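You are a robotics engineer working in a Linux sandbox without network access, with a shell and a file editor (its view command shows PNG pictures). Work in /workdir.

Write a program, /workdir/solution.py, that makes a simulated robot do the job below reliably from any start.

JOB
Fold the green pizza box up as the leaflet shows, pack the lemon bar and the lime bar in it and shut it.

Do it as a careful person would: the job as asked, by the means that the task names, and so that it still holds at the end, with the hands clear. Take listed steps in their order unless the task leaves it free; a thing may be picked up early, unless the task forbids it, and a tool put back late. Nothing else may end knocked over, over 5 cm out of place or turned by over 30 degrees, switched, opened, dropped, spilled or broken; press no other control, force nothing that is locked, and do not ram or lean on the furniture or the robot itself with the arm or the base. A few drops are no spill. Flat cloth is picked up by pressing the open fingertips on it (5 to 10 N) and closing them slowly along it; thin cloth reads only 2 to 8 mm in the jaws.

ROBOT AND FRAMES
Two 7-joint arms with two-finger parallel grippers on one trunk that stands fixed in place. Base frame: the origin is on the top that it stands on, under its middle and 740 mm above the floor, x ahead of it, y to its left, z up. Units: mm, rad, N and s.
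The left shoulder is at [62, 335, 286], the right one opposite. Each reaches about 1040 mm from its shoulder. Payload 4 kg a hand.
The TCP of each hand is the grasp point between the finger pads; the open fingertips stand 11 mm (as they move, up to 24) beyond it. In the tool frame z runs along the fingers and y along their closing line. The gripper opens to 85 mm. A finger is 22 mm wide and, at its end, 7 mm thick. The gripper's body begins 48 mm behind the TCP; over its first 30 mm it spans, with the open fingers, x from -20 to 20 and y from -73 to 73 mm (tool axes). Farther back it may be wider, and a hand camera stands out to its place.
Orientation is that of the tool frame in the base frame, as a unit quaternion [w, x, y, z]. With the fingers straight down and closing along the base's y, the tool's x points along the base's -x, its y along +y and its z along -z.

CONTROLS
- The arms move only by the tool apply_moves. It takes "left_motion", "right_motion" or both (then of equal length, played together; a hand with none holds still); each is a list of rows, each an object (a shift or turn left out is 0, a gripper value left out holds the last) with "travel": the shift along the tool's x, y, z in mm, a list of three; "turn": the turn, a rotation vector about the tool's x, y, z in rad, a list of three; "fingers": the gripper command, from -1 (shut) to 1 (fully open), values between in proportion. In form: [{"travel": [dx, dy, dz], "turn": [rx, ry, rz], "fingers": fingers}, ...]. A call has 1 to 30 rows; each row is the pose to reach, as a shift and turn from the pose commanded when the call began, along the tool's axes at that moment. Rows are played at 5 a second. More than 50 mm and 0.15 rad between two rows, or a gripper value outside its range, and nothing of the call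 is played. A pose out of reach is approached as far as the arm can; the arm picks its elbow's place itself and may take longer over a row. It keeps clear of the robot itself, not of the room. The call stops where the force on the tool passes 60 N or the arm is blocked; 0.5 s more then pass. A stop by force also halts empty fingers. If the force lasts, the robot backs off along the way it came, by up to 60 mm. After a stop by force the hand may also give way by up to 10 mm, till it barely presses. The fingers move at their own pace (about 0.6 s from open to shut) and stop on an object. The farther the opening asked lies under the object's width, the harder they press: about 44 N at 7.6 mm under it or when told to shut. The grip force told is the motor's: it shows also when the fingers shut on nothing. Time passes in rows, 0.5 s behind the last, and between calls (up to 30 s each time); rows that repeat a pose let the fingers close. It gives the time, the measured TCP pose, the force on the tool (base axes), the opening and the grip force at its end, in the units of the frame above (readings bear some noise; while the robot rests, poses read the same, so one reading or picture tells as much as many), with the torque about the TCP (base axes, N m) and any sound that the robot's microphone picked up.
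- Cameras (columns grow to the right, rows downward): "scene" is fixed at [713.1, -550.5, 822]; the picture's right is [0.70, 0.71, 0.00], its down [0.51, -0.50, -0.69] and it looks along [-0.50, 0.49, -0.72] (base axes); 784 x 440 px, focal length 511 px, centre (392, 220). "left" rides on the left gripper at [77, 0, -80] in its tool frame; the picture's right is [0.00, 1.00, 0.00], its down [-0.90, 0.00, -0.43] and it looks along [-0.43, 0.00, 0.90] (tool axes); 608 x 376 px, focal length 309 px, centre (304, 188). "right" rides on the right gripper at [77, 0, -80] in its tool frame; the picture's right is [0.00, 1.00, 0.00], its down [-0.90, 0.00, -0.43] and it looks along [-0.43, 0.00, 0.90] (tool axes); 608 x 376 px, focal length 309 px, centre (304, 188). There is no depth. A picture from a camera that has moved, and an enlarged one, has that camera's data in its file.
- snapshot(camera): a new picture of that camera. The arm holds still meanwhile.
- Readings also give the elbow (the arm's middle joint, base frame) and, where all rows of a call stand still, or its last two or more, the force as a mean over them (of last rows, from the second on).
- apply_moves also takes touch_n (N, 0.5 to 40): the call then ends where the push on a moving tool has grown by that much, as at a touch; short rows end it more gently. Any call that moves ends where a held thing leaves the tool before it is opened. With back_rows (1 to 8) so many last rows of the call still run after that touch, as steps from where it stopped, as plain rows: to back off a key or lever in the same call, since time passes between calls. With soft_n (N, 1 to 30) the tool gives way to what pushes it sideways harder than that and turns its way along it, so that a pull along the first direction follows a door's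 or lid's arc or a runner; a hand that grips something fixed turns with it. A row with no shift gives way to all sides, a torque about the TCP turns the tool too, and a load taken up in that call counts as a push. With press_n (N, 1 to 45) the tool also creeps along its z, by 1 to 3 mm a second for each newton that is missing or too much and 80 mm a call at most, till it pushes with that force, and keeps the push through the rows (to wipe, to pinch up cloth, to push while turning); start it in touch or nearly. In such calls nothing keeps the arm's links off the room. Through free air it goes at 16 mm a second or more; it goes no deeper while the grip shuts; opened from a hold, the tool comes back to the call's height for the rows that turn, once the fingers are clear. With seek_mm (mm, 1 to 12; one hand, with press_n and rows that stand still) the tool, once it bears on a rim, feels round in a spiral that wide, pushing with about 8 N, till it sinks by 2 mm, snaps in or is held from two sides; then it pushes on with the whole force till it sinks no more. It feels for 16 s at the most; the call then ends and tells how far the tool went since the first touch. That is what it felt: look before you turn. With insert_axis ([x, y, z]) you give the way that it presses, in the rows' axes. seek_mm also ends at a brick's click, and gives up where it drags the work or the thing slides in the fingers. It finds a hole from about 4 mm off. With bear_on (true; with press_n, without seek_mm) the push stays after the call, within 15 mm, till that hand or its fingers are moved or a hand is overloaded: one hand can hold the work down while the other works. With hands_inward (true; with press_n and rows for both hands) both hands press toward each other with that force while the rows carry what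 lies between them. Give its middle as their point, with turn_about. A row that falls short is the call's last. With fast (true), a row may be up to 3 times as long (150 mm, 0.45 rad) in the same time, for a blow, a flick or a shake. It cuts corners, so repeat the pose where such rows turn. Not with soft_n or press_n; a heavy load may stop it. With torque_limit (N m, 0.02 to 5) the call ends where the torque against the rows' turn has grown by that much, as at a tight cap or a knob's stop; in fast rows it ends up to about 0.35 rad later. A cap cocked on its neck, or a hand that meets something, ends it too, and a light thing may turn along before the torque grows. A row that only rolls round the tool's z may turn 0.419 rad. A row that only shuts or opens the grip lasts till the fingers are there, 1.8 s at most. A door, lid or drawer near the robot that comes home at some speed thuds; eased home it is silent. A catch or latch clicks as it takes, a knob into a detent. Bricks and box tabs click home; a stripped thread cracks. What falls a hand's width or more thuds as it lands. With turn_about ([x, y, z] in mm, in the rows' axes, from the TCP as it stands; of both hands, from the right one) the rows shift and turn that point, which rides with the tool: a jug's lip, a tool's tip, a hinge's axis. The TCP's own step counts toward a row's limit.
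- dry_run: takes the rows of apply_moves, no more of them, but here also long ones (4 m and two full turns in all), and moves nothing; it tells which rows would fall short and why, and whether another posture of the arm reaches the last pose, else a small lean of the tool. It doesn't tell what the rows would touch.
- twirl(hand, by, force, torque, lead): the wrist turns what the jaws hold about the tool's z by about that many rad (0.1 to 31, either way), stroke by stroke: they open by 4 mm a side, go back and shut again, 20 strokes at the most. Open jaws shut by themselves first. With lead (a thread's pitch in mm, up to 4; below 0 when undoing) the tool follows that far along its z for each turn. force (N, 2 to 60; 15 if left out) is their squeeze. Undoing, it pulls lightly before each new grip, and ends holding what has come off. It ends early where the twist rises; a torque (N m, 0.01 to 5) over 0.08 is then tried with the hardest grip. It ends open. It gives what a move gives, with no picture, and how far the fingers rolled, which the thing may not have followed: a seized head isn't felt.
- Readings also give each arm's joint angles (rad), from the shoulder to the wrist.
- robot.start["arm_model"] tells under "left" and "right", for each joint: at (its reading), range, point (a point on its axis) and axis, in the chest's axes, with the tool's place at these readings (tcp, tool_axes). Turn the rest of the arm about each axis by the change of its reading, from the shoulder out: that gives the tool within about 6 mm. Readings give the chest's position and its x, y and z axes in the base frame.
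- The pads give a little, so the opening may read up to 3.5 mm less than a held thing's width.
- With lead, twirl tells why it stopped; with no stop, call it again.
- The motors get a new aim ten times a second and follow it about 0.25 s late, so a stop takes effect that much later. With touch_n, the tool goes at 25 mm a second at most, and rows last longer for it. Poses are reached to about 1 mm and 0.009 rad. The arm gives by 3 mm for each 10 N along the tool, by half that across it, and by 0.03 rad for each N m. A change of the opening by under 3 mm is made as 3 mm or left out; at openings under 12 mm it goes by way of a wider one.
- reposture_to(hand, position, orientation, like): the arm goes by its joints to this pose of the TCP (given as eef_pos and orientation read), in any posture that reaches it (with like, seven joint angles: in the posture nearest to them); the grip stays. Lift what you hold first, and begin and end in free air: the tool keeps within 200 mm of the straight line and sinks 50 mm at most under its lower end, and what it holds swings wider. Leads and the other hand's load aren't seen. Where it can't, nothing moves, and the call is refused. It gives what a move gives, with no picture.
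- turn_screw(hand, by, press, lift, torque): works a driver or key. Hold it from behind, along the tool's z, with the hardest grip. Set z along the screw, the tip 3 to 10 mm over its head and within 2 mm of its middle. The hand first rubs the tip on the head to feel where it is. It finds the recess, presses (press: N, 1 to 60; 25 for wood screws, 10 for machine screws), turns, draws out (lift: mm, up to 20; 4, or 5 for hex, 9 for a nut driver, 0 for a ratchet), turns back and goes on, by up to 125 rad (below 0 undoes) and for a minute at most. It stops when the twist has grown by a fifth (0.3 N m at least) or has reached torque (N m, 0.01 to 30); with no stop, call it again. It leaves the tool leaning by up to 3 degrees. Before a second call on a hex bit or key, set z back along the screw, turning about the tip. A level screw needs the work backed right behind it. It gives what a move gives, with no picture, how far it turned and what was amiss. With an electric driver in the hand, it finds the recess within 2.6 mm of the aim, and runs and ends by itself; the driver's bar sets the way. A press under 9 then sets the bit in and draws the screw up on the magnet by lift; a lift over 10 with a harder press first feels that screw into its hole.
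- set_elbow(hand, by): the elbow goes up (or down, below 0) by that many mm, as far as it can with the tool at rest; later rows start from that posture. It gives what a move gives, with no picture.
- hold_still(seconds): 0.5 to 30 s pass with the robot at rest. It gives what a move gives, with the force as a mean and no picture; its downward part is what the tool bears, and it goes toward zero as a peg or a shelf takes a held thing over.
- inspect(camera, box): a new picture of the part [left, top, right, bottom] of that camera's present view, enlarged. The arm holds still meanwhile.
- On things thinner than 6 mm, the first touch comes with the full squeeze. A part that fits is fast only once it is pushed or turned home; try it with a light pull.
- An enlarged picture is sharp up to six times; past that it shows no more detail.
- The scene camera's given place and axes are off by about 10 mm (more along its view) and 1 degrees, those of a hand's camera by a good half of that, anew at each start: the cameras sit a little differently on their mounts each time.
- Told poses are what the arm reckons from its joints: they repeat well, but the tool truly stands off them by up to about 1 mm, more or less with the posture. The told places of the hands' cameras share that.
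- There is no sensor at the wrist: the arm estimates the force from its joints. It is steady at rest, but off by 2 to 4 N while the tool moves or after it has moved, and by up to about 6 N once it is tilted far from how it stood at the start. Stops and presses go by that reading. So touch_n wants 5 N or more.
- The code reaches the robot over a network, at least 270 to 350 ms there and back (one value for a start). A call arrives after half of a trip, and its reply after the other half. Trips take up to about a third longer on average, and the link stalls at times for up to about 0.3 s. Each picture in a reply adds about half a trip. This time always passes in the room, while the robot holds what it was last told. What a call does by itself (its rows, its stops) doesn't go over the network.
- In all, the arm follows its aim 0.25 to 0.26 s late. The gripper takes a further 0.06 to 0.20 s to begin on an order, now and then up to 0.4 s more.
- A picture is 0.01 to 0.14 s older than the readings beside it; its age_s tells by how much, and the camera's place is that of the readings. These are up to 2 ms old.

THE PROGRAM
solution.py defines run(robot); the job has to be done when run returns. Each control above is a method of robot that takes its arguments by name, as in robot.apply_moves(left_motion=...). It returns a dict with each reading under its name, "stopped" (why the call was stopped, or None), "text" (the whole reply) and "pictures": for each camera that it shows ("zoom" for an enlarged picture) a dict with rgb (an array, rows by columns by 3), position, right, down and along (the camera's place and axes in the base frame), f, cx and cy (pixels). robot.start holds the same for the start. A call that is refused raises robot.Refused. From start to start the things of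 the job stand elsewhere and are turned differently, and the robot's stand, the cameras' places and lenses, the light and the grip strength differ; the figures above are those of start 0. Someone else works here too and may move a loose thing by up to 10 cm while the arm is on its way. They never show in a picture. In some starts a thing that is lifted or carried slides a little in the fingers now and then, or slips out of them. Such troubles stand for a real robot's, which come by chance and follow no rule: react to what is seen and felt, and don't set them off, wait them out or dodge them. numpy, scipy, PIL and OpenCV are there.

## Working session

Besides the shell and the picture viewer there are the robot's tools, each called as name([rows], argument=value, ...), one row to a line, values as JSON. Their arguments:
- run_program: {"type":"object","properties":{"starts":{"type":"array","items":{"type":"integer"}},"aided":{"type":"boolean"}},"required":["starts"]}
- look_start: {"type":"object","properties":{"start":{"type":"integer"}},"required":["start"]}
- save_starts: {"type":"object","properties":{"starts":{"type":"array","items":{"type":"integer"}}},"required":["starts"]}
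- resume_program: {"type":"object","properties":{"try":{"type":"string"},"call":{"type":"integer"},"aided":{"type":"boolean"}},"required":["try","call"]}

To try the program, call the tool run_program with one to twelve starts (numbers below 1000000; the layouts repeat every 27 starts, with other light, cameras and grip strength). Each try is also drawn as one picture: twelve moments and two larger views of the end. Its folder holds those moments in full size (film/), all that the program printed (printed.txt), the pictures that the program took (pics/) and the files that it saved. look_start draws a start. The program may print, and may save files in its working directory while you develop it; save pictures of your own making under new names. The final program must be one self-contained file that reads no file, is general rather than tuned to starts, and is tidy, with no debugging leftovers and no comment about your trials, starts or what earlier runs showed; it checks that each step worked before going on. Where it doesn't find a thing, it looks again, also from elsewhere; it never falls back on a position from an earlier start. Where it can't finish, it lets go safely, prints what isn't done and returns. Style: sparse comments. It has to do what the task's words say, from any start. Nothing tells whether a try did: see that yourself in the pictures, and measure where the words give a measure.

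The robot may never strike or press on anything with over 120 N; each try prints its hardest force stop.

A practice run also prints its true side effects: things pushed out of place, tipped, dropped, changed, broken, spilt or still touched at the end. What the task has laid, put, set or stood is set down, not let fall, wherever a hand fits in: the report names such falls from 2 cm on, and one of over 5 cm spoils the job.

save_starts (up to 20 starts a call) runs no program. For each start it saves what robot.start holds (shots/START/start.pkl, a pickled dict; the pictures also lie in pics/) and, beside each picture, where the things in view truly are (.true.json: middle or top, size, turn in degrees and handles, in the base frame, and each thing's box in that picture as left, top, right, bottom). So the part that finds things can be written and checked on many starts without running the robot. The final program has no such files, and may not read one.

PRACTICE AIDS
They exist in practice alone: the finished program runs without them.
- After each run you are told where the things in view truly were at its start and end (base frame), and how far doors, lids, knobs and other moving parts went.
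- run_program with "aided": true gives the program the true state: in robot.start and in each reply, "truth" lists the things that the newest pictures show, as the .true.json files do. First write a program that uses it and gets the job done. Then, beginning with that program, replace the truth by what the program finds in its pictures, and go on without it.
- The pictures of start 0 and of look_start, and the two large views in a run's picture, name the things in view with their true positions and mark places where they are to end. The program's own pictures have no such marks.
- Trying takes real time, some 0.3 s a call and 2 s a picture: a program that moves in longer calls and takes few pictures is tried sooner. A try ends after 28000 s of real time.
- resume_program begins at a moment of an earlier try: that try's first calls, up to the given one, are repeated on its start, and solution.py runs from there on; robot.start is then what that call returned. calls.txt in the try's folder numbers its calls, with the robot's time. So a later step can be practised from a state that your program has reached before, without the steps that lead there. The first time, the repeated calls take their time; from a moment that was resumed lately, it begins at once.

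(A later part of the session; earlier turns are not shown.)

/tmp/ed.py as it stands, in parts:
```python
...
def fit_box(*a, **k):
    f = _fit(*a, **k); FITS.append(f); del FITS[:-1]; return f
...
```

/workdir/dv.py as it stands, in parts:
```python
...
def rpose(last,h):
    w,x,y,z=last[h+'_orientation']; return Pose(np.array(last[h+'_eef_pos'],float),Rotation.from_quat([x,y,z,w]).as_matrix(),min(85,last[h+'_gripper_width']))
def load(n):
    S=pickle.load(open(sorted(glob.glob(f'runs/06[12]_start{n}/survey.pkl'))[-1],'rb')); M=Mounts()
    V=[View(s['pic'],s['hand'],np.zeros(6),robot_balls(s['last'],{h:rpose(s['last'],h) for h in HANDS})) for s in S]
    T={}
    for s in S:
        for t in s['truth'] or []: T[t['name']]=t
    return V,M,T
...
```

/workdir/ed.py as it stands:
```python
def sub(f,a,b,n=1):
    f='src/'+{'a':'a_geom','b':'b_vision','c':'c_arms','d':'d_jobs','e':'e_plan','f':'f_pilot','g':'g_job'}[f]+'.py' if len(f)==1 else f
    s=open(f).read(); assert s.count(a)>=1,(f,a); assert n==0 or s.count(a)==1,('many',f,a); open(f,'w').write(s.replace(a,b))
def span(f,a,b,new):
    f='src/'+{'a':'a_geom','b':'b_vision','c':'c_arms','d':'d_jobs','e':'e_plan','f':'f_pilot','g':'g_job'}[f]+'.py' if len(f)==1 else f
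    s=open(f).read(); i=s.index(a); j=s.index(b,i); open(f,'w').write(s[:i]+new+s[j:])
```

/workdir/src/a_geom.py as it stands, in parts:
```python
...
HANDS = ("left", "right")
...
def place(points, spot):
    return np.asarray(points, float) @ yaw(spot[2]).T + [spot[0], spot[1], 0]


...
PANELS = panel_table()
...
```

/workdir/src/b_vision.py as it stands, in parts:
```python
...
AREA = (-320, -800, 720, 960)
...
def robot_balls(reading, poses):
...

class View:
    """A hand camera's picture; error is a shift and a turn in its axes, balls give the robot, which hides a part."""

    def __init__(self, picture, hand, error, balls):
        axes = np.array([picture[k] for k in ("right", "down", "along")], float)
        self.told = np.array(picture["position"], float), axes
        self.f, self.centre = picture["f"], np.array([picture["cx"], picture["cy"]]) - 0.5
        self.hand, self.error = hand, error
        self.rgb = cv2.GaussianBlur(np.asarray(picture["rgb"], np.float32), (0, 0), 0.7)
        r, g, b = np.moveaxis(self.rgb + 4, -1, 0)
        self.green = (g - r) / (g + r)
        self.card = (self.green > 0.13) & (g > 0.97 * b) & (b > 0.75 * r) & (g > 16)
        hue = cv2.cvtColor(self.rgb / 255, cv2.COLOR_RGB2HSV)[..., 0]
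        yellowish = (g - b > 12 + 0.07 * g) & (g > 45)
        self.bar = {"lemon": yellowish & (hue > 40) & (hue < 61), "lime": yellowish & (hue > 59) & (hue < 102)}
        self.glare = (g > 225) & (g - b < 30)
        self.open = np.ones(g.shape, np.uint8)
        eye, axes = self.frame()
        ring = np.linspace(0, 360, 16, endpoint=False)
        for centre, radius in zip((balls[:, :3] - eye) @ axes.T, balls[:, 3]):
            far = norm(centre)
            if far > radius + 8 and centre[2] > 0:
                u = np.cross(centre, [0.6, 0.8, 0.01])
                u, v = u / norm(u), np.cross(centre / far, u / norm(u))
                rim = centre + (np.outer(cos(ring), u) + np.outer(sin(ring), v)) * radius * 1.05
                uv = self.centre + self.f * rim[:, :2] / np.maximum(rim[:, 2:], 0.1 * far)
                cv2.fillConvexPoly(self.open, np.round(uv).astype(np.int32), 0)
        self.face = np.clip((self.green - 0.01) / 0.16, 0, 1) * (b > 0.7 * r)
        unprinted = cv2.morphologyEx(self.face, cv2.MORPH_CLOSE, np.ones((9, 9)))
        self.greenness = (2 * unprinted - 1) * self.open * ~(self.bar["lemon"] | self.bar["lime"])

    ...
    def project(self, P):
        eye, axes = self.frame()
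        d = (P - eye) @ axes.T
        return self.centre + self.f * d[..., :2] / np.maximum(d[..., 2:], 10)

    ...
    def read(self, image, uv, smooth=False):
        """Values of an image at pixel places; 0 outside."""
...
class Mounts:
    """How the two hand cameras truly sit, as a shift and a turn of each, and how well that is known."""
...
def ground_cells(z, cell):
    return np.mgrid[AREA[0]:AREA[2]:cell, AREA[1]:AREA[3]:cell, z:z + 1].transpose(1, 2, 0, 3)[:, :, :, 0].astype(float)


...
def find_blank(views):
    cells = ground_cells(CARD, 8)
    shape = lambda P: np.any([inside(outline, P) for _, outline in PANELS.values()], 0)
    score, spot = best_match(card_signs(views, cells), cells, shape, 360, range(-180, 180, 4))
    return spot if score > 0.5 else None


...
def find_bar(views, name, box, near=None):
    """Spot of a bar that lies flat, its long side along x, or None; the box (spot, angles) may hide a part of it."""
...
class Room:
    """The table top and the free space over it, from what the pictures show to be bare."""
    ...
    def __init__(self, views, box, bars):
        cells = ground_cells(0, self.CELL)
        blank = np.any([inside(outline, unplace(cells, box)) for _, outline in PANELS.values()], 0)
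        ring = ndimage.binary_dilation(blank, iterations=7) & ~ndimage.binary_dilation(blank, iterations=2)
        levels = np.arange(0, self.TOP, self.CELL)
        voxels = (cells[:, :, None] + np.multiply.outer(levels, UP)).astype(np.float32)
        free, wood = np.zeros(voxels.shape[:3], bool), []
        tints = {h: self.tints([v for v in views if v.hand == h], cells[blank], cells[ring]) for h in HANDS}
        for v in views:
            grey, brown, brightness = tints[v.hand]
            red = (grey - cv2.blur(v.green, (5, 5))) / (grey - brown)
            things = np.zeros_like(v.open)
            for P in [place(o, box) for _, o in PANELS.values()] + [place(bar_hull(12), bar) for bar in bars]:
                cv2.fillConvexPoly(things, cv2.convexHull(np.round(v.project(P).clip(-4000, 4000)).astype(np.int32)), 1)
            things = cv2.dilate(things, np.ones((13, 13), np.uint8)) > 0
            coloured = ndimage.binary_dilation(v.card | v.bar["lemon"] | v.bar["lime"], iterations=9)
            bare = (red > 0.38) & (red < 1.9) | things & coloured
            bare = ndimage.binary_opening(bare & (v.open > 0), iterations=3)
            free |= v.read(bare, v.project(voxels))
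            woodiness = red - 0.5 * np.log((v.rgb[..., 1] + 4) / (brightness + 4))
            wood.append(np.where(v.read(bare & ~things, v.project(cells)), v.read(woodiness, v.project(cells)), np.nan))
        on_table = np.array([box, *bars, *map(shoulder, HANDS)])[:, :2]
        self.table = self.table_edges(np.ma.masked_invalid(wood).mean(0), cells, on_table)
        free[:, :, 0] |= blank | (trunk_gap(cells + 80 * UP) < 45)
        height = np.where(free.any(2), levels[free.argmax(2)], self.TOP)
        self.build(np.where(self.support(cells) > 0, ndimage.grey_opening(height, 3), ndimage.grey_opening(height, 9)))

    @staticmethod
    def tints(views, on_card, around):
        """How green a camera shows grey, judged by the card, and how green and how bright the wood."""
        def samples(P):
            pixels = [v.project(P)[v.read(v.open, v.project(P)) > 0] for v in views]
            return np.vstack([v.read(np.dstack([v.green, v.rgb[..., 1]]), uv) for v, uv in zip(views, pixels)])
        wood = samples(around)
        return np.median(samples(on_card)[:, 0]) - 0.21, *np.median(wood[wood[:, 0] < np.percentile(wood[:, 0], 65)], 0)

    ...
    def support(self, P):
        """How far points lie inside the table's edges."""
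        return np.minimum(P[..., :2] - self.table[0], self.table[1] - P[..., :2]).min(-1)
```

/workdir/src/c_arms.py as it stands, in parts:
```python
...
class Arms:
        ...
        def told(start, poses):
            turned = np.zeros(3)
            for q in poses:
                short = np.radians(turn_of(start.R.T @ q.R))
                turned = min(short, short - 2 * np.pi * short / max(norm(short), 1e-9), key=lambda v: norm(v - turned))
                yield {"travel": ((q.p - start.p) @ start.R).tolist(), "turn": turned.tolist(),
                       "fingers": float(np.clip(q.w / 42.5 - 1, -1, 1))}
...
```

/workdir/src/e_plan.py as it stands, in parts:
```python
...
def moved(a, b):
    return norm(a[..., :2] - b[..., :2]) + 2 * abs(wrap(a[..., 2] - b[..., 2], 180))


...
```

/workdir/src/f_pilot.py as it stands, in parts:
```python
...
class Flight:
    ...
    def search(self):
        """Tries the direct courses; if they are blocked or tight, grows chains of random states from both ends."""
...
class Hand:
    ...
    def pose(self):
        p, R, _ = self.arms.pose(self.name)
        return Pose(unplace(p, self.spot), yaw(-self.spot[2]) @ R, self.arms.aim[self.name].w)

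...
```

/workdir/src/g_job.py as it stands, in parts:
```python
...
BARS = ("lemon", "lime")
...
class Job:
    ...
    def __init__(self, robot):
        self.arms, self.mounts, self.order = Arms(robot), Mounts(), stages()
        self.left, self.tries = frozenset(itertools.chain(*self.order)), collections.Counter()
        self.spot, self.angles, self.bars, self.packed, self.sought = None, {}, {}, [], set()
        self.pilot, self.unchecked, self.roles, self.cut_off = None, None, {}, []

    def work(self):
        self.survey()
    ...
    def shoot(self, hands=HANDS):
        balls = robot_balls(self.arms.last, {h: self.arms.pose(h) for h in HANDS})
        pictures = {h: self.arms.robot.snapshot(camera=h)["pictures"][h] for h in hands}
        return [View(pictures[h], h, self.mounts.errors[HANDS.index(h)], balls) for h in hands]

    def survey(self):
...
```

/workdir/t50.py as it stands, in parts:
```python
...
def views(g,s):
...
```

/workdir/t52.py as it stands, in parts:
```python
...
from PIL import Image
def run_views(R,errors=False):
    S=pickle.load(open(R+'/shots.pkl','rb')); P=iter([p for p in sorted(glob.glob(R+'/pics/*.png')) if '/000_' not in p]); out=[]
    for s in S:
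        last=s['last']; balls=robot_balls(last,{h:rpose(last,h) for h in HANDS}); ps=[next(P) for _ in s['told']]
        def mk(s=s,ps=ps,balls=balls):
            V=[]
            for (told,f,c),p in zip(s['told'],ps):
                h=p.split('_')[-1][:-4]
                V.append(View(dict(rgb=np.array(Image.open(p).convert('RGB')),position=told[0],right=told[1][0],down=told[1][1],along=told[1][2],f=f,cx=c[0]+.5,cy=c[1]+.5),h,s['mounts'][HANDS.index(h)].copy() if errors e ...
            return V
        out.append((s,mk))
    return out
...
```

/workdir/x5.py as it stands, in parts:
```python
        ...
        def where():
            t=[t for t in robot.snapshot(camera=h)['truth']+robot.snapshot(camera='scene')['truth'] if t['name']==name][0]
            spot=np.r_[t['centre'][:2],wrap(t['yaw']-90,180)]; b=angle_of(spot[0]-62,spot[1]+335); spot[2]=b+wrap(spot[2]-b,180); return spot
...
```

```bash
cd /workdir && cat > t55.py <<'EOF'
exec(open('dv.py').read())
import os
rows=[]
for n in sorted(map(int,os.listdir('shots'))):
    S=pickle.load(open(f'shots/{n}/start.pkl','rb'))
    for h in HANDS:
        p=S['pictures'][h]; im=p['rgb'].astype('f4'); P=rpose(S,h)
        v=View(p,h,np.zeros(6),np.zeros((0,4)))
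        pts=np.array([(x,s*y,z) for s in(-1,1) for x in (11,) for y in (48,50,52) for z in (-8,-12,-16,-20,-24)])@P.R.T+P.p
        g=np.median(v.read(v.rgb,v.project(pts)),0)
        G=im[...,1]; hi=G-cv2.medianBlur(G,3); grain=np.percentile(abs(G-cv2.GaussianBlur(G,(0,0),1)),50)*1.48
        a,b=(np.hypot(*np.gradient(cv2.GaussianBlur(G,(0,0),s))) for s in (.6,2.5)); k=b>np.percentile(b,99); sharp=np.percentile(a[k],90)/np.percentile(b[k],90)
        rows.append((n,HANDS.index(h),np.log(g[0]/g[1]),np.log(g[2]/g[1]),G.mean(),(im.max(2)>250).mean()*100,grain,sharp,p['f']))
R=np.array(rows); pickle.dump(R,open('camstats.pkl','wb')); print(len(R))
ims=[]
for i,name in enumerate(['r/g','b/g','level','sat%','grain','sharp','f'],2):
    o=np.argsort(R[:,i]); print(name,np.percentile(R[:,i],[5,50,95]).round(2),'lo',[(int(R[k,0]),'lr'[int(R[k,1])],round(float(R[k,i]),2)) for k in o[:4]],'hi',[(int(R[k,0]),'lr'[int(R[k,1])],round(float(R[k,i]),2)) for k in o[-4:]])
    for k in {2:[o[0],o[-1],o[-2]],3:[o[0],o[-1]],4:[o[0],o[1],o[-1]],5:[o[-1]],6:[o[-1]],7:[o[0],o[1]],8:[]}[i]:
        im=cv2.imread(f'shots/{int(R[k,0])}/pics/000_{HANDS[int(R[k,1])]}.png'); cv2.putText(im,f'{name} {int(R[k,0])}',(5,25),0,.9,(0,0,255),2); ims.append(im)
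cv2.imwrite('v/m.png',cv2.resize(np.vstack([np.hstack(ims[i:i+4]) for i in (0,4,8)]),None,fx=.65,fy=.65,interpolation=cv2.INTER_AREA))
EOF
python3 t55.py
```

```text
294
r/g [-0.06  0.01  0.11] lo [(1111, 'l', -0.11), (3, 'r', -0.1), (1001, 'l', -0.09), (1029, 'r', -0.09)] hi [(1012, 'l', 0.22), (1027, 'l', 0.23), (147, 'r', 0.27), (1020, 'l', 0.27)]
b/g [-0.14  0.    0.08] lo [(1027, 'l', -0.33), (1105, 'l', -0.33), (1020, 'l', -0.29), (1113, 'l', -0.25)] hi [(15, 'r', 0.11), (1084, 'l', 0.11), (1077, 'l', 0.13), (3, 'r', 0.14)]
level [ 98.44 120.75 150.91] lo [(2, 'r', 83.32), (1109, 'l', 85.55), (7, 'r', 88.76), (1049, 'r', 90.34)] hi [(1030, 'l', 161.1), (1082, 'l', 161.78), (1014, 'l', 169.4), (1069, 'l', 198.78)]
sat% [0.   0.   3.54] lo [(0, 'l', 0.0), (0, 'r', 0.0), (1, 'l', 0.0), (1, 'r', 0.0)] hi [(1099, 'l', 24.82), (1042, 'r', 26.36), (1022, 'r', 28.45), (1069, 'l', 37.62)]
grain [0.79 1.51 2.33] lo [(2, 'r', 0.63), (1069, 'l', 0.63), (1022, 'r', 0.67), (1112, 'r', 0.67)] hi [(1075, 'l', 2.57), (1036, 'r', 2.64), (14, 'r', 2.76), (1033, 'l', 2.95)]
sharp [2.23 2.83 3.41] lo [(1049, 'l', 1.98), (1088, 'l', 2.05), (6, 'l', 2.11), (23, 'l', 2.11)] hi [(1020, 'l', 3.61), (16, 'r', 3.67), (1036, 'r', 3.68), (1092, 'l', 3.79)]
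f [308.7 308.7 308.7] lo [(0, 'l', 308.7), (0, 'r', 308.7), (1, 'l', 308.7), (1, 'r', 308.7)] hi [(1117, 'l', 308.7), (1117, 'r', 308.7), (1118, 'l', 308.7), (1118, 'r', 308.7)]
```

View /workdir/v/m.png

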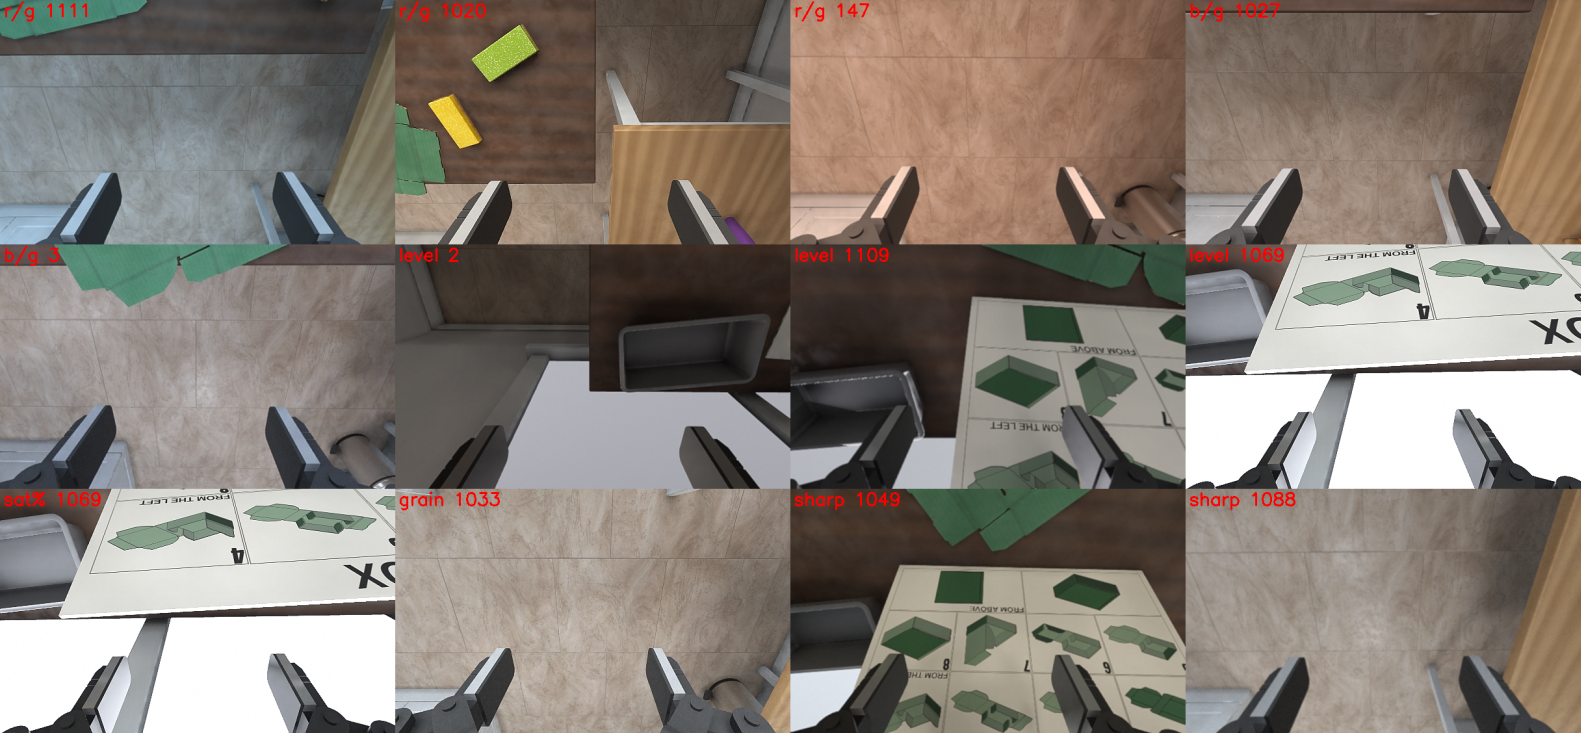

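```bash
cd /workdir && cat > e50.py <<'EOF'
from ed import *
sub('b', '''class View:
    """A hand camera's picture; error is a shift and a turn in its axes, balls give the robot, which hides a part."""

    def __init__(self, picture, hand, error, balls):''', '''def colour_cast(picture):
    """From the shut fingers at the foot of the picture, which are grey."""
    grey = np.asarray(picture["rgb"])[-28:, int(picture["cx"]) + np.r_[-96:-32, 32:96]].mean((0, 1)) + 1
    return grey / grey[1]


class View:
    """A hand camera's picture; error is a shift and a turn in its axes, balls give the robot, which hides a part."""

    def __init__(self, picture, hand, error, cast, balls):''')
sub('b', '''        self.rgb = cv2.GaussianBlur(np.asarray(picture["rgb"], np.float32), (0, 0), 0.7)
''', '''        raw = cv2.GaussianBlur(np.asarray(picture["rgb"], np.float32), (0, 0), 0.7)
        self.rgb = np.float32(raw / np.where(raw > 250, np.minimum(cast, 1), cast))
''')
sub('b', ', error, cast, balls)', ', error, tint, balls)')
sub('b', 'np.minimum(cast, 1), cast)', 'np.minimum(tint, 1), tint)')
sub('g', '''        balls = robot_balls(self.arms.last, {h: self.arms.pose(h) for h in HANDS})
        pictures = {h: self.arms.robot.snapshot(camera=h)["pictures"][h] for h in hands}
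        return [View(pictures[h], h, self.mounts.errors[HANDS.index(h)], balls) for h in hands]
''', '''        balls, views = robot_balls(self.arms.last, {h: self.arms.pose(h) for h in HANDS}), []
        for h in hands:
            picture = self.arms.robot.snapshot(camera=h)["pictures"][h]
            if self.arms.pose(h).w < 4 and len(self.tints[h]) < 4:
                self.tints[h].append(colour_cast(picture))
            tint = np.mean(self.tints[h] or [np.ones(3)], 0)
            views.append(View(picture, h, self.mounts.errors[HANDS.index(h)], tint, balls))
        return views
''')
sub('g', '''        self.pilot, self.unchecked, self.roles, self.cut_off = None, None, {}, []
''', '''        self.pilot, self.unchecked, self.roles, self.cut_off = None, None, {}, []
        self.tints = {h: [] for h in HANDS}
''')
sub('b', 'tints = {h: self.tints([v', 'shades = {h: self.shades([v')
sub('b', '= tints[v.hand]', '= shades[v.hand]')
sub('b', 'def tints(views', 'def shades(views')
s=open('t52.py').read()
s=s.replace("def run_views(R,errors=False):","def run_views(R,errors=False,wb=True):\n    TI={h:[] for h in HANDS}")
s=s.replace('''V.append(View(dict(rgb=np.array(Image.open(p).convert('RGB')),position=told[0],right=told[1][0],down=told[1][1],along=told[1][2],f=f,cx=c[0]+.5,cy=c[1]+.5),h,s['mounts'][HANDS.index(h)].copy() if errors else np.zeros(6),balls))''',
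'''pic=dict(rgb=np.array(Image.open(p).convert('RGB')),position=told[0],right=told[1][0],down=told[1][1],along=told[1][2],f=f,cx=c[0]+.5,cy=c[1]+.5)
                if wb and len(TI[h])<4 and s['last'][h+'_gripper_width']<4: TI[h].append(colour_cast(pic))
                V.append(View(pic,h,s['mounts'][HANDS.index(h)].copy() if errors else np.zeros(6),np.mean(TI[h] or [np.ones(3)],0),balls))''')
open('t52.py','w').write(s)
EOF
python3 e50.py && cat > t56.py <<'EOF'
part=int(__import__('sys').argv[1])
exec(open('t52.py').read().split("if __name__")[0])
seen=pickle.load(open('seen.pkl','rb')); rows=[]
for n,R in list(seen.items())[part::2]:
    T={}
    for f in glob.glob(f'shots/{n%27}/pics/*.true.json'):
        for t in json.load(open(f))['things']: T[t['name']]=t
    b=T['green pizza box']; tr=np.r_[b['centre'][:2],b['yaw']]; o=[n]
    for wb in (False,True):
        V=sum((mk() for s,mk in run_views(R,wb=wb)[:4]),[]); sp=find_blank(V)
        if sp is None: o+=[np.nan]*7; continue
        fit=fit_box(V,Mounts(),sp,{},reaches=(12,12,8,5,3,2)); B=[find_bar(V,k,(fit.spot,{})) for k in BARS]
        e=[np.nan if x is None else moved(x,np.r_[T[k+' bar']['centre'][:2],T[k+' bar']['yaw']-90]) if k+' bar' in T else 0 for x,k in zip(B,BARS)]
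        rm=Room(V,fit.spot,B); cells=ground_cells(0,8)
        o+=[moved(fit.spot,tr),fit.share,*e,rm.table[1,0],rm.table[0,0],((rm.height>0)&(rm.support(cells)>0)).sum()]
    rows.append(o)
pickle.dump(np.array(rows),open(f'/tmp/wb{part}.pkl','wb'))
EOF
(timeout 570 python3 t56.py 0 & timeout 570 python3 t56.py 1; wait) 2>&1 | tail -5; python3 - <<'EOF'
import pickle,numpy as np
np.set_printoptions(precision=2,suppress=True,linewidth=200)
R=np.vstack([pickle.load(open(f'/tmp/wb{k}.pkl','rb')) for k in (0,1)]); A,B=R[:,1:8],R[:,8:]
for X in A,B: print(np.nanmean(X,0),np.nanmax(X,0)[:4],np.nanmin(X,0)[1],np.isnan(X).sum(0))
for r,a,b in zip(R,A,B):
    if not (abs(a-b)<[1.5,.08,3,3,10,10,60]).all(): print(int(r[0]),a,b)
EOF
```

```text
Traceback (most recent call last):
  File "<stdin>", line 3, in <module>
FileNotFoundError: [Errno 2] No such file or directory: '/tmp/wb0.pkl'
```

```bash
cd /workdir && export OMP_NUM_THREADS=1 OPENBLAS_NUM_THREADS=1 && cat > t57.py <<'EOF'
import pickle,numpy as np
np.set_printoptions(precision=2,suppress=True,linewidth=200)
R=np.vstack([pickle.load(open(f'/tmp/wb{k}.pkl','rb')) for k in (0,1)]); A,B=R[:,1:8],R[:,8:]; print(len(R))
for X in A,B: print(np.nanmean(X,0),np.nanmax(X,0)[:4],np.nanmin(X,0)[1],np.isnan(X).sum(0))
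for r,a,b in zip(R,A,B):
    if not (abs(a-b)<[1.5,.08,3,3,10,10,60]).all(): print(int(r[0]),a,b)
EOF
sed -i "s/^pickle.dump(np.array(rows)/    pickle.dump(np.array(rows)/" t56.py && (python3 t56.py 0 & python3 t56.py 1; wait) 2>&1 | tail -5; python3 t57.py
```

```text
50
[   1.93    0.87    2.44    2.65  442.45 -160.   1686.94] [3.62 0.91 4.7  6.32] 0.8123167155425219 [1 1 1 1 1 1 1]
[   1.74    0.87    2.31    2.58  440.32 -158.08 1654.84] [2.61 0.92 3.82 6.92] 0.8198636806231743 [0 0 0 0 0 0 0]
2 [   1.31    0.91    4.31    2.93  616.    -80.   2511.  ] [   2.29    0.87    1.25    1.03  616.    -80.   2527.  ]
8 [   1.97    0.89    2.33    3.26  336.   -216.   1208.  ] [   2.02    0.88    1.71    3.4   336.   -208.   1107.  ]
12 [   2.9     0.82    1.22    1.95  336.   -224.   1075.  ] [   2.09    0.89    2.75    1.09  336.   -232.   1167.  ]
25 [   3.62    0.84    1.66    1.52  336.   -160.   1254.  ] [   1.7     0.89    1.25    4.4   336.   -168.   1317.  ]
61 [   1.33    0.84    0.8     3.11  240.   -176.   1217.  ] [   1.42    0.84    1.53    3.13  240.   -168.   1114.  ]
132 [   1.86    0.82    1.86    1.61  344.   -168.    401.  ] [   1.81    0.84    1.67    0.84  344.   -168.   1344.  ]
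144 [   1.85    0.91    1.16    1.92  336.   -232.   1280.  ] [   1.57    0.9     1.17    2.05  336.   -184.    693.  ]
146 [   0.86    0.88    2.79    3.31  336.   -232.    969.  ] [   1.54    0.88    1.6     2.45  336.   -224.    860.  ]
164 [   2.27    0.85    2.92    2.6   616.    -88.   2249.  ] [   1.89    0.84    1.23    1.31  608.    -80.   2183.  ]
21 [   1.45    0.88    4.7     4.01  336.   -232.   1312.  ] [   0.98    0.88    3.35    3.17  336.   -216.   1064.  ]
7 [   2.03    0.89    1.93    3.79  240.   -232.    887.  ] [   1.88    0.87    2.52    2.67  240.   -240.   1022.  ]
13 [   0.68    0.87    3.66    2.6   336.   -232.   1386.  ] [   0.35    0.86    3.44    2.44  336.   -184.    698.  ]
70 [   2.91    0.84    1.34    2.64  560.   -136.   3064.  ] [   1.77    0.88    1.78    3.67  560.   -136.   3139.  ]
83 [   2.34    0.87    1.96    2.2   608.    -80.   2935.  ] [   2.39    0.89    2.47    2.81  608.    -80.   3006.  ]
147 [nan nan nan nan nan nan nan] [   1.76    0.87    1.75    2.3   336.   -184.    545.  ]
```

```bash
cd /workdir && cat > t58.py <<'EOF'
import sys; L=list(map(int,sys.argv[1:]))
exec(open('t52.py').read().split("if __name__")[0])
seen=pickle.load(open('seen.pkl','rb')); ims=[]
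for n in L:
    row=[]
    for wb in (False,True):
        V=sum((mk() for s,mk in run_views(seen[n],wb=wb or n==147)[:4]),[]); sp=find_blank(V)
        fit=fit_box(V,Mounts(),sp,{},reaches=(12,12,8,5,3,2)); B=[find_bar(V,k,(fit.spot,{})) for k in BARS]; rm=Room(V,fit.spot,B); H,T=rm.height,rm.table
        im=cv2.applyColorMap((H*255./320).astype('u1'),cv2.COLORMAP_VIRIDIS); k=2; im=cv2.resize(im,None,fx=k,fy=k,interpolation=cv2.INTER_NEAREST)
        px=lambda P: np.round((P[:,[1,0]]-[AREA[1],AREA[0]])/8*k).astype(np.int32)
        for _,o in PANELS.values(): cv2.polylines(im,[px(place(o,fit.spot))],True,(0,255,0))
        (x0,y0),(x1,y1)=T; cv2.polylines(im,[px(np.array([[x0,y0],[x1,y0],[x1,y1],[x0,y1]]))],True,(255,255,255))
        cv2.putText(im,f'{n} {wb}',(5,250),0,.7,(0,0,255),2); row.append(im)
    row.append(cv2.resize(V[1].rgb.clip(0,255).astype('u1')[...,::-1],(420,260))); ims.append(np.hstack(row))
cv2.imwrite('v/m.png',np.vstack(ims))
EOF
python3 t58.py 132 144 13
```

```text
(no output)
```

View /workdir/v/m.png

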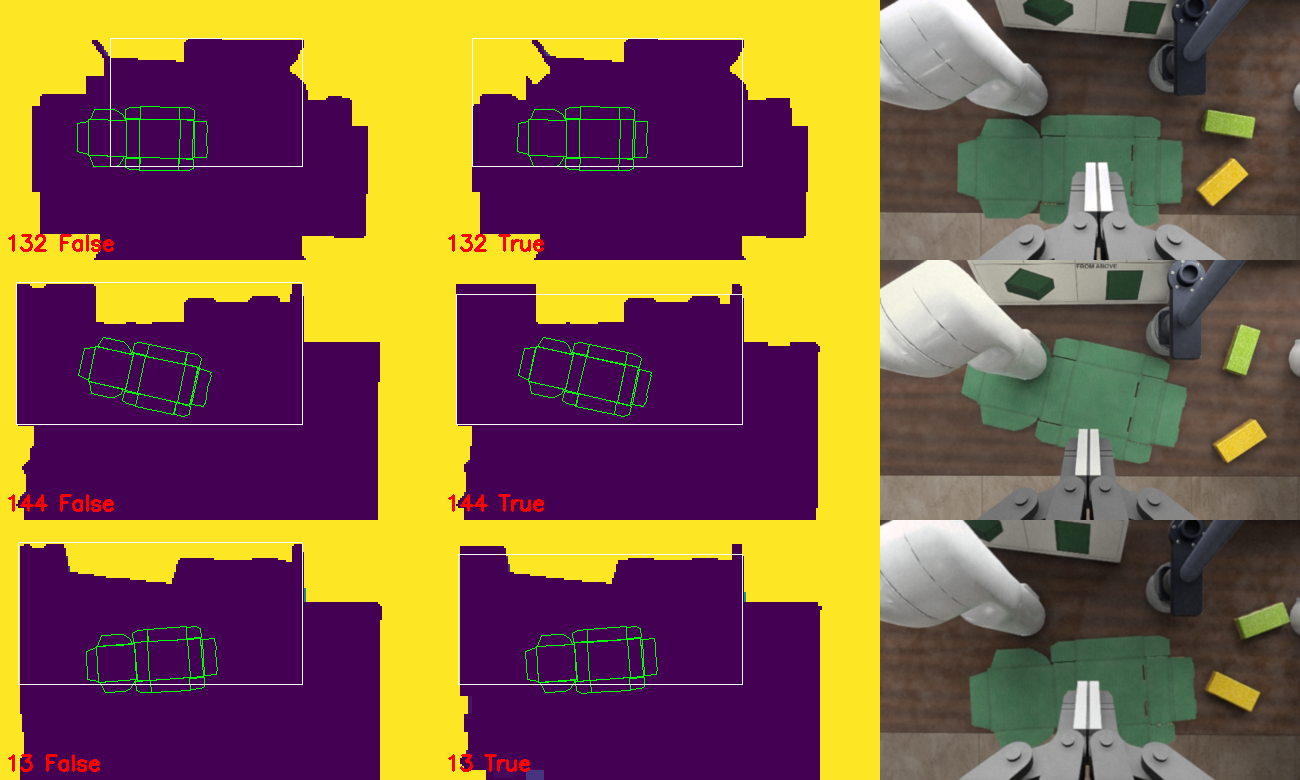

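```bash
cd /workdir && cat runs/09[1-6]_*/log.txt | grep "^DO" | sed -E 's/^DO (LEEWAY )?//; s/ box.*//; s/^(Ear) [^ ]+/\1/; s/^(Fold .)[^ ]*/\1/' | uniq | sort | uniq -c | awk '{printf "%s; ", $0}' | sed 's/  */ /g'; echo; awk '/^DO LiftFront/{p=1} /^DO Roll/{p=0} p' runs/096_start143/log.txt | grep -v "^  ~\|SEE  err" | cut -c1-170 | head -50
```

```text
 37 Ear try0; 4 Ear try1; 34 Fold f try0; 37 Fold s try0; 8 Fold s try1; 2 Fold s try2; 35 Fold w try0; 35 LiftFront try0; 10 LiftFront try1; 35 Lock try0; 31 LowerLid try0; 5 LowerLid try1; 1 LowerLid try2; 1 LowerLid try3; 1 LowerLid try4; 1 LowerLid try5; 29 PressLid try0; 1 PressLid try1; 1 PressLid try2; 1 PressLid try3; 1 PressLid try4; 1 PressLid try5; 34 RaiseBack try0; 35 Roll try0; 
DO LiftFront try0 box(225 -91 167) left:(91 -174 24) h0 l(0 0) right:(0 -10 27) h0 l(0 0)
  #157 339s apply |l*26 p(174 97 143) w0/27 F(0 0 -1) |r*26 p(227 -81 143) w0/25 F(2 2 0) 
  #158 340s set_e |l F(0 0 0) |r F(1 2 0) right hand out of reach, approached as far as the arm can: row 1
  MEND right 99->75
  #162 344s apply |l F(0 0 -1) |r*7 p(226 -81 26) w0/24 F(1 0 16) 
  #163 346s apply |l F(-1 0 -1) |r*5 p(226 -81 26) w0/24 F(-1 -3 37) 
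  #166 349s apply |l*6 p(200 92 26) w0/24 F(-1 1 13) |r F(-1 -3 37)  T: rim=-0
  #167 351s apply |l*4 p(177 97 24) w0/27 F(0 -1 1) |r F(-1 -3 38) 
  #168 352s apply |l*2 p(183 96 24) w0/27 F(-8 0 3) |r F(-1 -2 37) 
  #169 355s apply |l*10 p(179 64 95) w0/28 F(0 -1 -2) |r F(0 -2 37)  T: front=3 box(226 -91 167)
  #170 357s hold_ |l F(0 -1 -2) |r F(0 -2 37) 
  #171 358s apply |l*1 p(167 65 95) w0/27 F(0 -1 -1) |r F(0 -2 37) 
  #172 360s apply |l*4 p(167 66 144) w0/27 F(0 0 -2) |r*4 p(226 -81 132) w0/24 F(0 -1 0) 
SEE LiftFront front=3 err([-1.2  0.3  0.4]) 
DO LiftFront try1 box(225 -91 167) left:(91 -174 24) h180 l(0 0) right:(0 -10 27) h135 l(0 0)
  #176 369s apply |l*24 p(174 98 144) w0/27 F(0 -1 0) |r F(0 -1 0) 
  #177 370s set_e |l F(0 -1 0) |r F(0 0 0) right hand out of reach, approached as far as the arm can: row 1
  MEND right 80->52
  #179 377s apply |l F(0 -1 0) |r*28 p(227 -81 143) w0/24 F(0 2 -1) 
  #181 379s apply |l F(0 -1 0) |r*2 p(227 -81 144) w0/24 F(1 1 -1) 
  #185 383s apply |l F(0 -1 0) |r*7 p(228 -82 27) w0/24 F(0 0 16) 
  #186 385s apply |l F(0 -1 0) |r*5 p(228 -82 26) w0/24 F(-1 -3 36) 
  #189 388s apply |l*7 p(201 93 26) w0/24 F(-2 1 12) |r F(-1 -3 36)  T: front=0
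  #190 390s apply |l*4 p(178 98 24) w0/27 F(-1 -2 2) |r F(-1 -3 36)  T: front=3
  #191 391s apply |l*2 p(185 98 24) w0/24 F(-10 1 2) |r F(0 -3 36)  T: box(226 -90 167)
  #192 394s apply |l*10 p(179 66 94) w0/28 F(-7 4 -2) |r F(1 -3 36)  T: inner=3 rim=4 front=48 box(227 -90 167)
  #193 396s hold_ |l F(-7 4 -2) |r F(1 -3 36) 
  #194 397s apply |l*1 p(168 67 95) w0/27 F(1 -1 0) |r F(1 -3 36)  T: inner=1 rim=1 front=21
  #195 399s apply |l*4 p(168 66 144) w0/27 F(-1 0 -2) |r*4 p(227 -82 131) w0/24 F(0 2 -2) 
SEE LiftFront front=22 err([ 0.2 -0.3 -0.4]) 
```

```bash
cd /workdir && cat > t59.py <<'EOF'
import glob,re,numpy as np
o=[]
for f in sorted(glob.glob('runs/0[89]*/log.txt')):
    L=open(f).read().split('\n')
    for i,l in enumerate(L):
        if l.startswith('DO') and 'LiftFront' in l:
            h=re.search(r'\) (left|right):',l).group(1)[0]; t=l.split('try')[1][0]; rows=[]
            for m in L[i+1:]:
                if m.startswith(('DO','SEE','DRAG','CARRY','TROUBLE')): break
                g=re.search(r'\|'+h+r'\*(\d+) p\((\S+) (\S+) (\S+)\) \S+ F\((\S+) (\S+) (\S+)\)',m)
                if g and 'apply' in m: rows.append(list(map(int,g.groups())))
            r=re.search(r'SEE LiftFront front=(-?\d+)',m)
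            low=[k for k,x in enumerate(rows) if x[3]<32]
            if r and len(low)>=3:
                a,b,c=rows[low[-2]],rows[low[-1]],rows[low[-1]+1]; o.append((round(np.hypot(b[4]-a[4],b[5]-a[5])),round(np.hypot(b[4],b[5])),b[6],round(np.hypot(c[4],c[5])),int(t),int(r.group(1))))
O=np.array(o); print(len(O))
for F in sorted(set(O[:,1])): k=O[:,1]==F; print(F,'n',k.sum(),'ok',(O[k,5]>=13).sum(),'angles',O[k,5].tolist(),'Fz',O[k,2].tolist())
EOF
python3 t59.py | cut -c1-250
```

```text
79
3 n 3 ok 3 angles [20, 19, 20] Fz [0, -1, 0]
4 n 7 ok 6 angles [14, 20, 21, 21, 20, 7, 21] Fz [-1, 1, -1, -1, -1, 1, -1]
5 n 11 ok 8 angles [21, 19, 22, 20, 1, 20, 20, 21, 7, 1, 21] Fz [0, 0, 2, 0, 1, 0, 0, -2, 0, 0, 1]
6 n 19 ok 15 angles [21, 18, 21, 18, 22, 4, 21, 21, 18, 21, 22, 2, 24, 21, 19, 21, 0, 21, 8] Fz [0, 3, 0, 0, 0, 0, -1, 0, 0, -2, -3, 2, 2, -1, -2, 2, 1, 1, 2]
7 n 15 ok 11 angles [21, 18, 21, 21, 20, 1, 4, 21, 22, 7, 22, 4, 21, 22, 20] Fz [-1, 2, -1, 1, -5, 4, 1, 1, 0, 2, 1, 0, -1, -1, 0]
8 n 8 ok 7 angles [21, 21, 21, 18, 3, 24, 18, 22] Fz [-1, 0, 1, 1, 3, 3, 3, -1]
9 n 6 ok 5 angles [21, 21, 22, 20, 5, 23] Fz [-1, 0, 3, 0, 1, 1]
10 n 6 ok 6 angles [18, 21, 23, 21, 22, 18] Fz [4, 3, 1, 1, 2, 2]
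11 n 1 ok 1 angles [22] Fz [2]
13 n 2 ok 2 angles [20, 22] Fz [5, 0]
15 n 1 ok 1 angles [24] Fz [0]
```

```bash
cd /workdir && grep -h "^DO Fold s\|^SEE Fold s" runs/09[1-6]_*/log.txt | grep -B1 "try[12]" | grep "^SEE" | cut -c1-60 | awk '{printf "%s | ", $4}'; echo; awk '/^DO Fold s- try0/{p=1} /^DO Fold s- try2/{p=0} p' runs/096_start163/log.txt | grep -v "^  ~\|SEE  err\|hold_\|MEND\|set_e" | cut -c1-150 | head -34; grep -B7 -A3 "^TROUBLE" runs/096_start149/log.txt | grep -v "^  ~" | cut -c1-170
```

```text
s-=85 | s+=85 | s-=86 | s-=9 | s+=85 | s-=13 | s-=86 | s-=56 | s-=11 | s-=15 | 
DO Fold s- try0 box(100 -144 182) right:(-144 -50 24) h180 l(0 0) left:(44 0 27) h0 l(0 0)
  #16 60s apply |l*7 p(280 393 144) w0/28 F(0 1 -2) |r*7 p(312 -289 240) w0/28 F(0 -1 3) 
  #18 66s apply |l*28 p(212 18 143) w0/28 F(-2 0 -2) |r F(0 -1 3) 
  #20 70s apply |l*14 p(55 -146 144) w0/28 F(2 -1 -1) |r F(0 -1 3) 
  #23 78s apply |l F(1 0 -2) |r*12 p(241 -89 144) w0/28 F(-1 -2 2) 
  #28 85s apply |l*7 p(56 -146 27) w0/25 F(0 3 11) |r F(-2 0 2) 
  #29 87s apply |l*5 p(56 -146 26) w0/25 F(0 11 38) |r F(-2 -1 2) 
  #32 90s apply |l F(0 11 37) |r*6 p(220 -91 26) w0/25 F(-2 1 12) 
  #33 91s apply |l F(0 11 37) |r*4 p(243 -90 24) w0/28 F(0 -1 2)  T: box(100 -146 182)
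  #34 93s apply |l F(0 11 37) |r*2 p(235 -90 25) w0/24 F(8 -1 2)  T: box(99 -146 182)
  #35 94s apply |l F(-1 8 36) |r*1 p(232 -89 26) w0/25 F(11 0 1)  T: box(98 -147 183)
  #36 95s apply |l F(-2 7 37) |r*1 p(231 -88 26) w0/25 F(13 0 1)  T: box(96 -147 183)
  #37 98s apply |l F(-4 7 37) |r*8 p(243 -90 24) w0/28 F(0 2 2)  T: s-=4 box(95 -147 184)
  #38 104s apply |l F(-5 6 36) |r*27 p(151 -92 36) w0/28 F(-1 0 2)  T: s-=11 box(94 -148 185)
  #40 112s apply |l F(-5 6 36) |r*6 p(233 -90 65) w0/28 F(-3 0 3) 
  #41 113s apply |l*4 p(56 -146 125) w0/29 F(0 0 -3) |r*4 p(232 -89 144) w0/28 F(-1 -1 0)  T: box(95 -147 185)
SEE Fold s- s-=11 e--=1 e-+=0 err([ 1.   1.4 -0.6]) 
DO Fold s- try1 box(96 -146 184) right:(-144 -4 25) h180 l(0 -10) left:(14 57 29) h-45 l(13 -13)
  #45 121s apply |l*8 p(86 -204 144) w0/28 F(2 -1 -2) |r*8 p(240 -131 144) w0/29 F(-3 0 1) 
  #49 125s apply |l*7 p(88 -203 29) w0/25 F(3 3 8) |r F(-3 0 1) 
  #50 127s apply |l*5 p(88 -203 28) w0/25 F(3 13 38) |r F(-3 0 1) 
  #53 130s apply |l F(3 12 38) |r*6 p(215 -132 26) w0/28 F(-2 1 13)  T: s-=0 box(95 -148 184)
  #54 132s apply |l F(3 12 37) |r*4 p(238 -130 24) w0/28 F(-2 0 4)  T: s-=8
  #55 133s apply |l F(2 10 36) |r*2 p(230 -130 24) w0/26 F(7 0 3)  T: box(94 -149 185)
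  #56 134s apply |l F(0 8 36) |r*1 p(227 -130 25) w0/25 F(7 2 4)  T: box(91 -151 186)
  #57 135s apply |l F(-2 6 34) |r*1 p(223 -129 25) w0/25 F(11 2 2)  T: box(88 -153 187)
  #58 136s apply |l F(-2 6 37) |r*1 p(222 -129 25) w0/25 F(12 2 3)  T: box(87 -153 188)
  #59 138s apply |l F(-4 6 37) |r*8 p(238 -131 24) w0/28 F(0 -1 6)  T: s-=11 box(86 -154 188)
  #60 145s apply |l F(-4 5 37) |r*28 p(146 -138 37) w0/28 F(-2 2 1)  T: s-=15 box(85 -154 188)
  #62 153s apply |l F(-4 5 36) |r*6 p(229 -131 66) w0/29 F(-3 1 0) 
  #63 155s apply |l*4 p(88 -204 120) w0/28 F(0 -1 -1) |r*4 p(228 -131 144) w0/28 F(0 0 2)  T: box(87 -151 188)
  #64 156s apply |l*1 p(88 -204 144) w0/28 F(3 1 -2) |r F(0 0 2) 
SEE Fold s- s-=15 e--=1 e-+=0 err([0.8 1.1 0.3]) 
  #25 75s apply |l F(0 -1 -1) |r*6 p(236 110 27) w66/0 F(0 -1 0) 
  #26 76s apply |l F(0 -1 -1) |r*3 p(236 110 27) w52/0 F(0 -1 -1) 
  #27 78s apply |l F(0 -1 -1) |r*3 p(236 110 27) w46/1 F(0 -1 0) 
  #28 79s hold_ |l F(0 -1 -1) |r F(0 -1 0) 
  #29 81s hold_ |l F(0 -1 -1) |r F(0 -1 0) 
  #30 82s hold_ |l F(0 -1 -1) |r F(0 -1 0) 
  #31 84s apply |l F(0 -1 -1) |r*2 p(236 110 45) w45/0 F(1 1 -1) stopped in row 2 (right hand): the held thing left the tool; the commanded pose is now the measured one
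TROUBLE stopped in row 2 (right hand): the held thing left the tool; the commanded pose is now the measured one @must<carry<h<park<make_room
  #32 85s hold_ |l F(1 -1 -1) |r F(1 1 -1) 
  #33 86s hold_ |l F(0 -1 -1) |r F(1 1 -1) 
  #34 88s hold_ |l F(0 -1 -1) |r F(1 1 -1) 
--
  #425 814s apply |l F(2 1 1) |r*6 p(170 278 27) w66/0 F(-1 -2 1) 
  #426 815s apply |l F(2 1 1) |r*3 p(170 278 27) w52/0 F(-1 -2 1) 
  #427 817s apply |l F(2 1 0) |r*3 p(170 278 28) w46/1 F(-1 -2 1)  T: lemon(170 279 -79)(0, 10.0)
  #428 818s hold_ |l F(2 1 1) |r F(-1 -2 2) 
  #429 820s hold_ |l F(2 1 1) |r F(-1 -2 2) 
  #430 821s hold_ |l F(2 1 1) |r F(-1 -2 2) 
  #431 822s apply |l F(2 1 1) |r*2 p(169 278 45) w45/1 F(2 -3 -1) stopped in row 2 (right hand): the held thing left the tool; the commanded pose is now the measured one
TROUBLE stopped in row 2 (right hand): the held thing left the tool; the commanded pose is now the measured one @must<carry<h<pack<advance
  #432 823s hold_ |l F(2 1 1) |r F(2 -3 -2) 
  #433 825s hold_ |l F(2 1 1) |r F(2 -3 -2) 
  #434 826s hold_ |l F(2 1 1) |r F(2 -3 -2) 
```

```bash
cd /workdir && cat > t60.py <<'EOF'
import glob,re,collections
C=collections.Counter(); ex=[]
for f in sorted(glob.glob('runs/09*/log.txt')):
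    L=open(f).read().split('\n'); seq=[]
    for i,l in enumerate(L):
        if l.startswith('CARRY'):
            h=l.split()[2][0]; g=[]; res='ok'
            for m in L[i+1:]:
                if m.startswith(('DO','DRAG','CARRY')): break
                r=re.search(r'\|'+h+r'\*3 p\(\S+ \S+ (\d+)\) w(4\d)/(\d+)',m)
                if r and int(r.group(1))<36 and 'stopped' not in m and len(g)<2 and res=='ok': g.append(r.group(2)+'/'+r.group(3))
                if m.startswith('TROUBLE'): res='lift' if '@must<carry' in m else 'fly' if 'held' in m else 'miss' if 'missed' in m else 'other'; break
            if g: seq.append(f"{l.split()[1][:2]}{h}{l.split()[3][0]}:{g[0]}{'' if res=='ok' else '!'+res}"); C[res]+=1
    if any('!' in s for s in seq): print(f[5:17],' '.join(seq))
print(C)
EOF
python3 t60.py | cut -c1-260
```

```text
091_start123 lil0:44/3!other lel0:45/2
091_start140 lel0:44/3!fly lel1:45/2 lir0:43/2
092_start132 ler0:46/2 lir0:46/1!fly ler2:45/2!other
094_start124 lel5:44/2!fly ler6:45/1!fly lel4:45/1!fly lel6:45/1 lil2:45/2 lil2:45/2 lel2:45/1
096_start149 lir0:46/1!lift lir1:45/2 lir2:45/1 ler2:46/1!lift ler3:45/2
Counter({'ok': 95, 'fly': 5, 'other': 2, 'lift': 2})
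```

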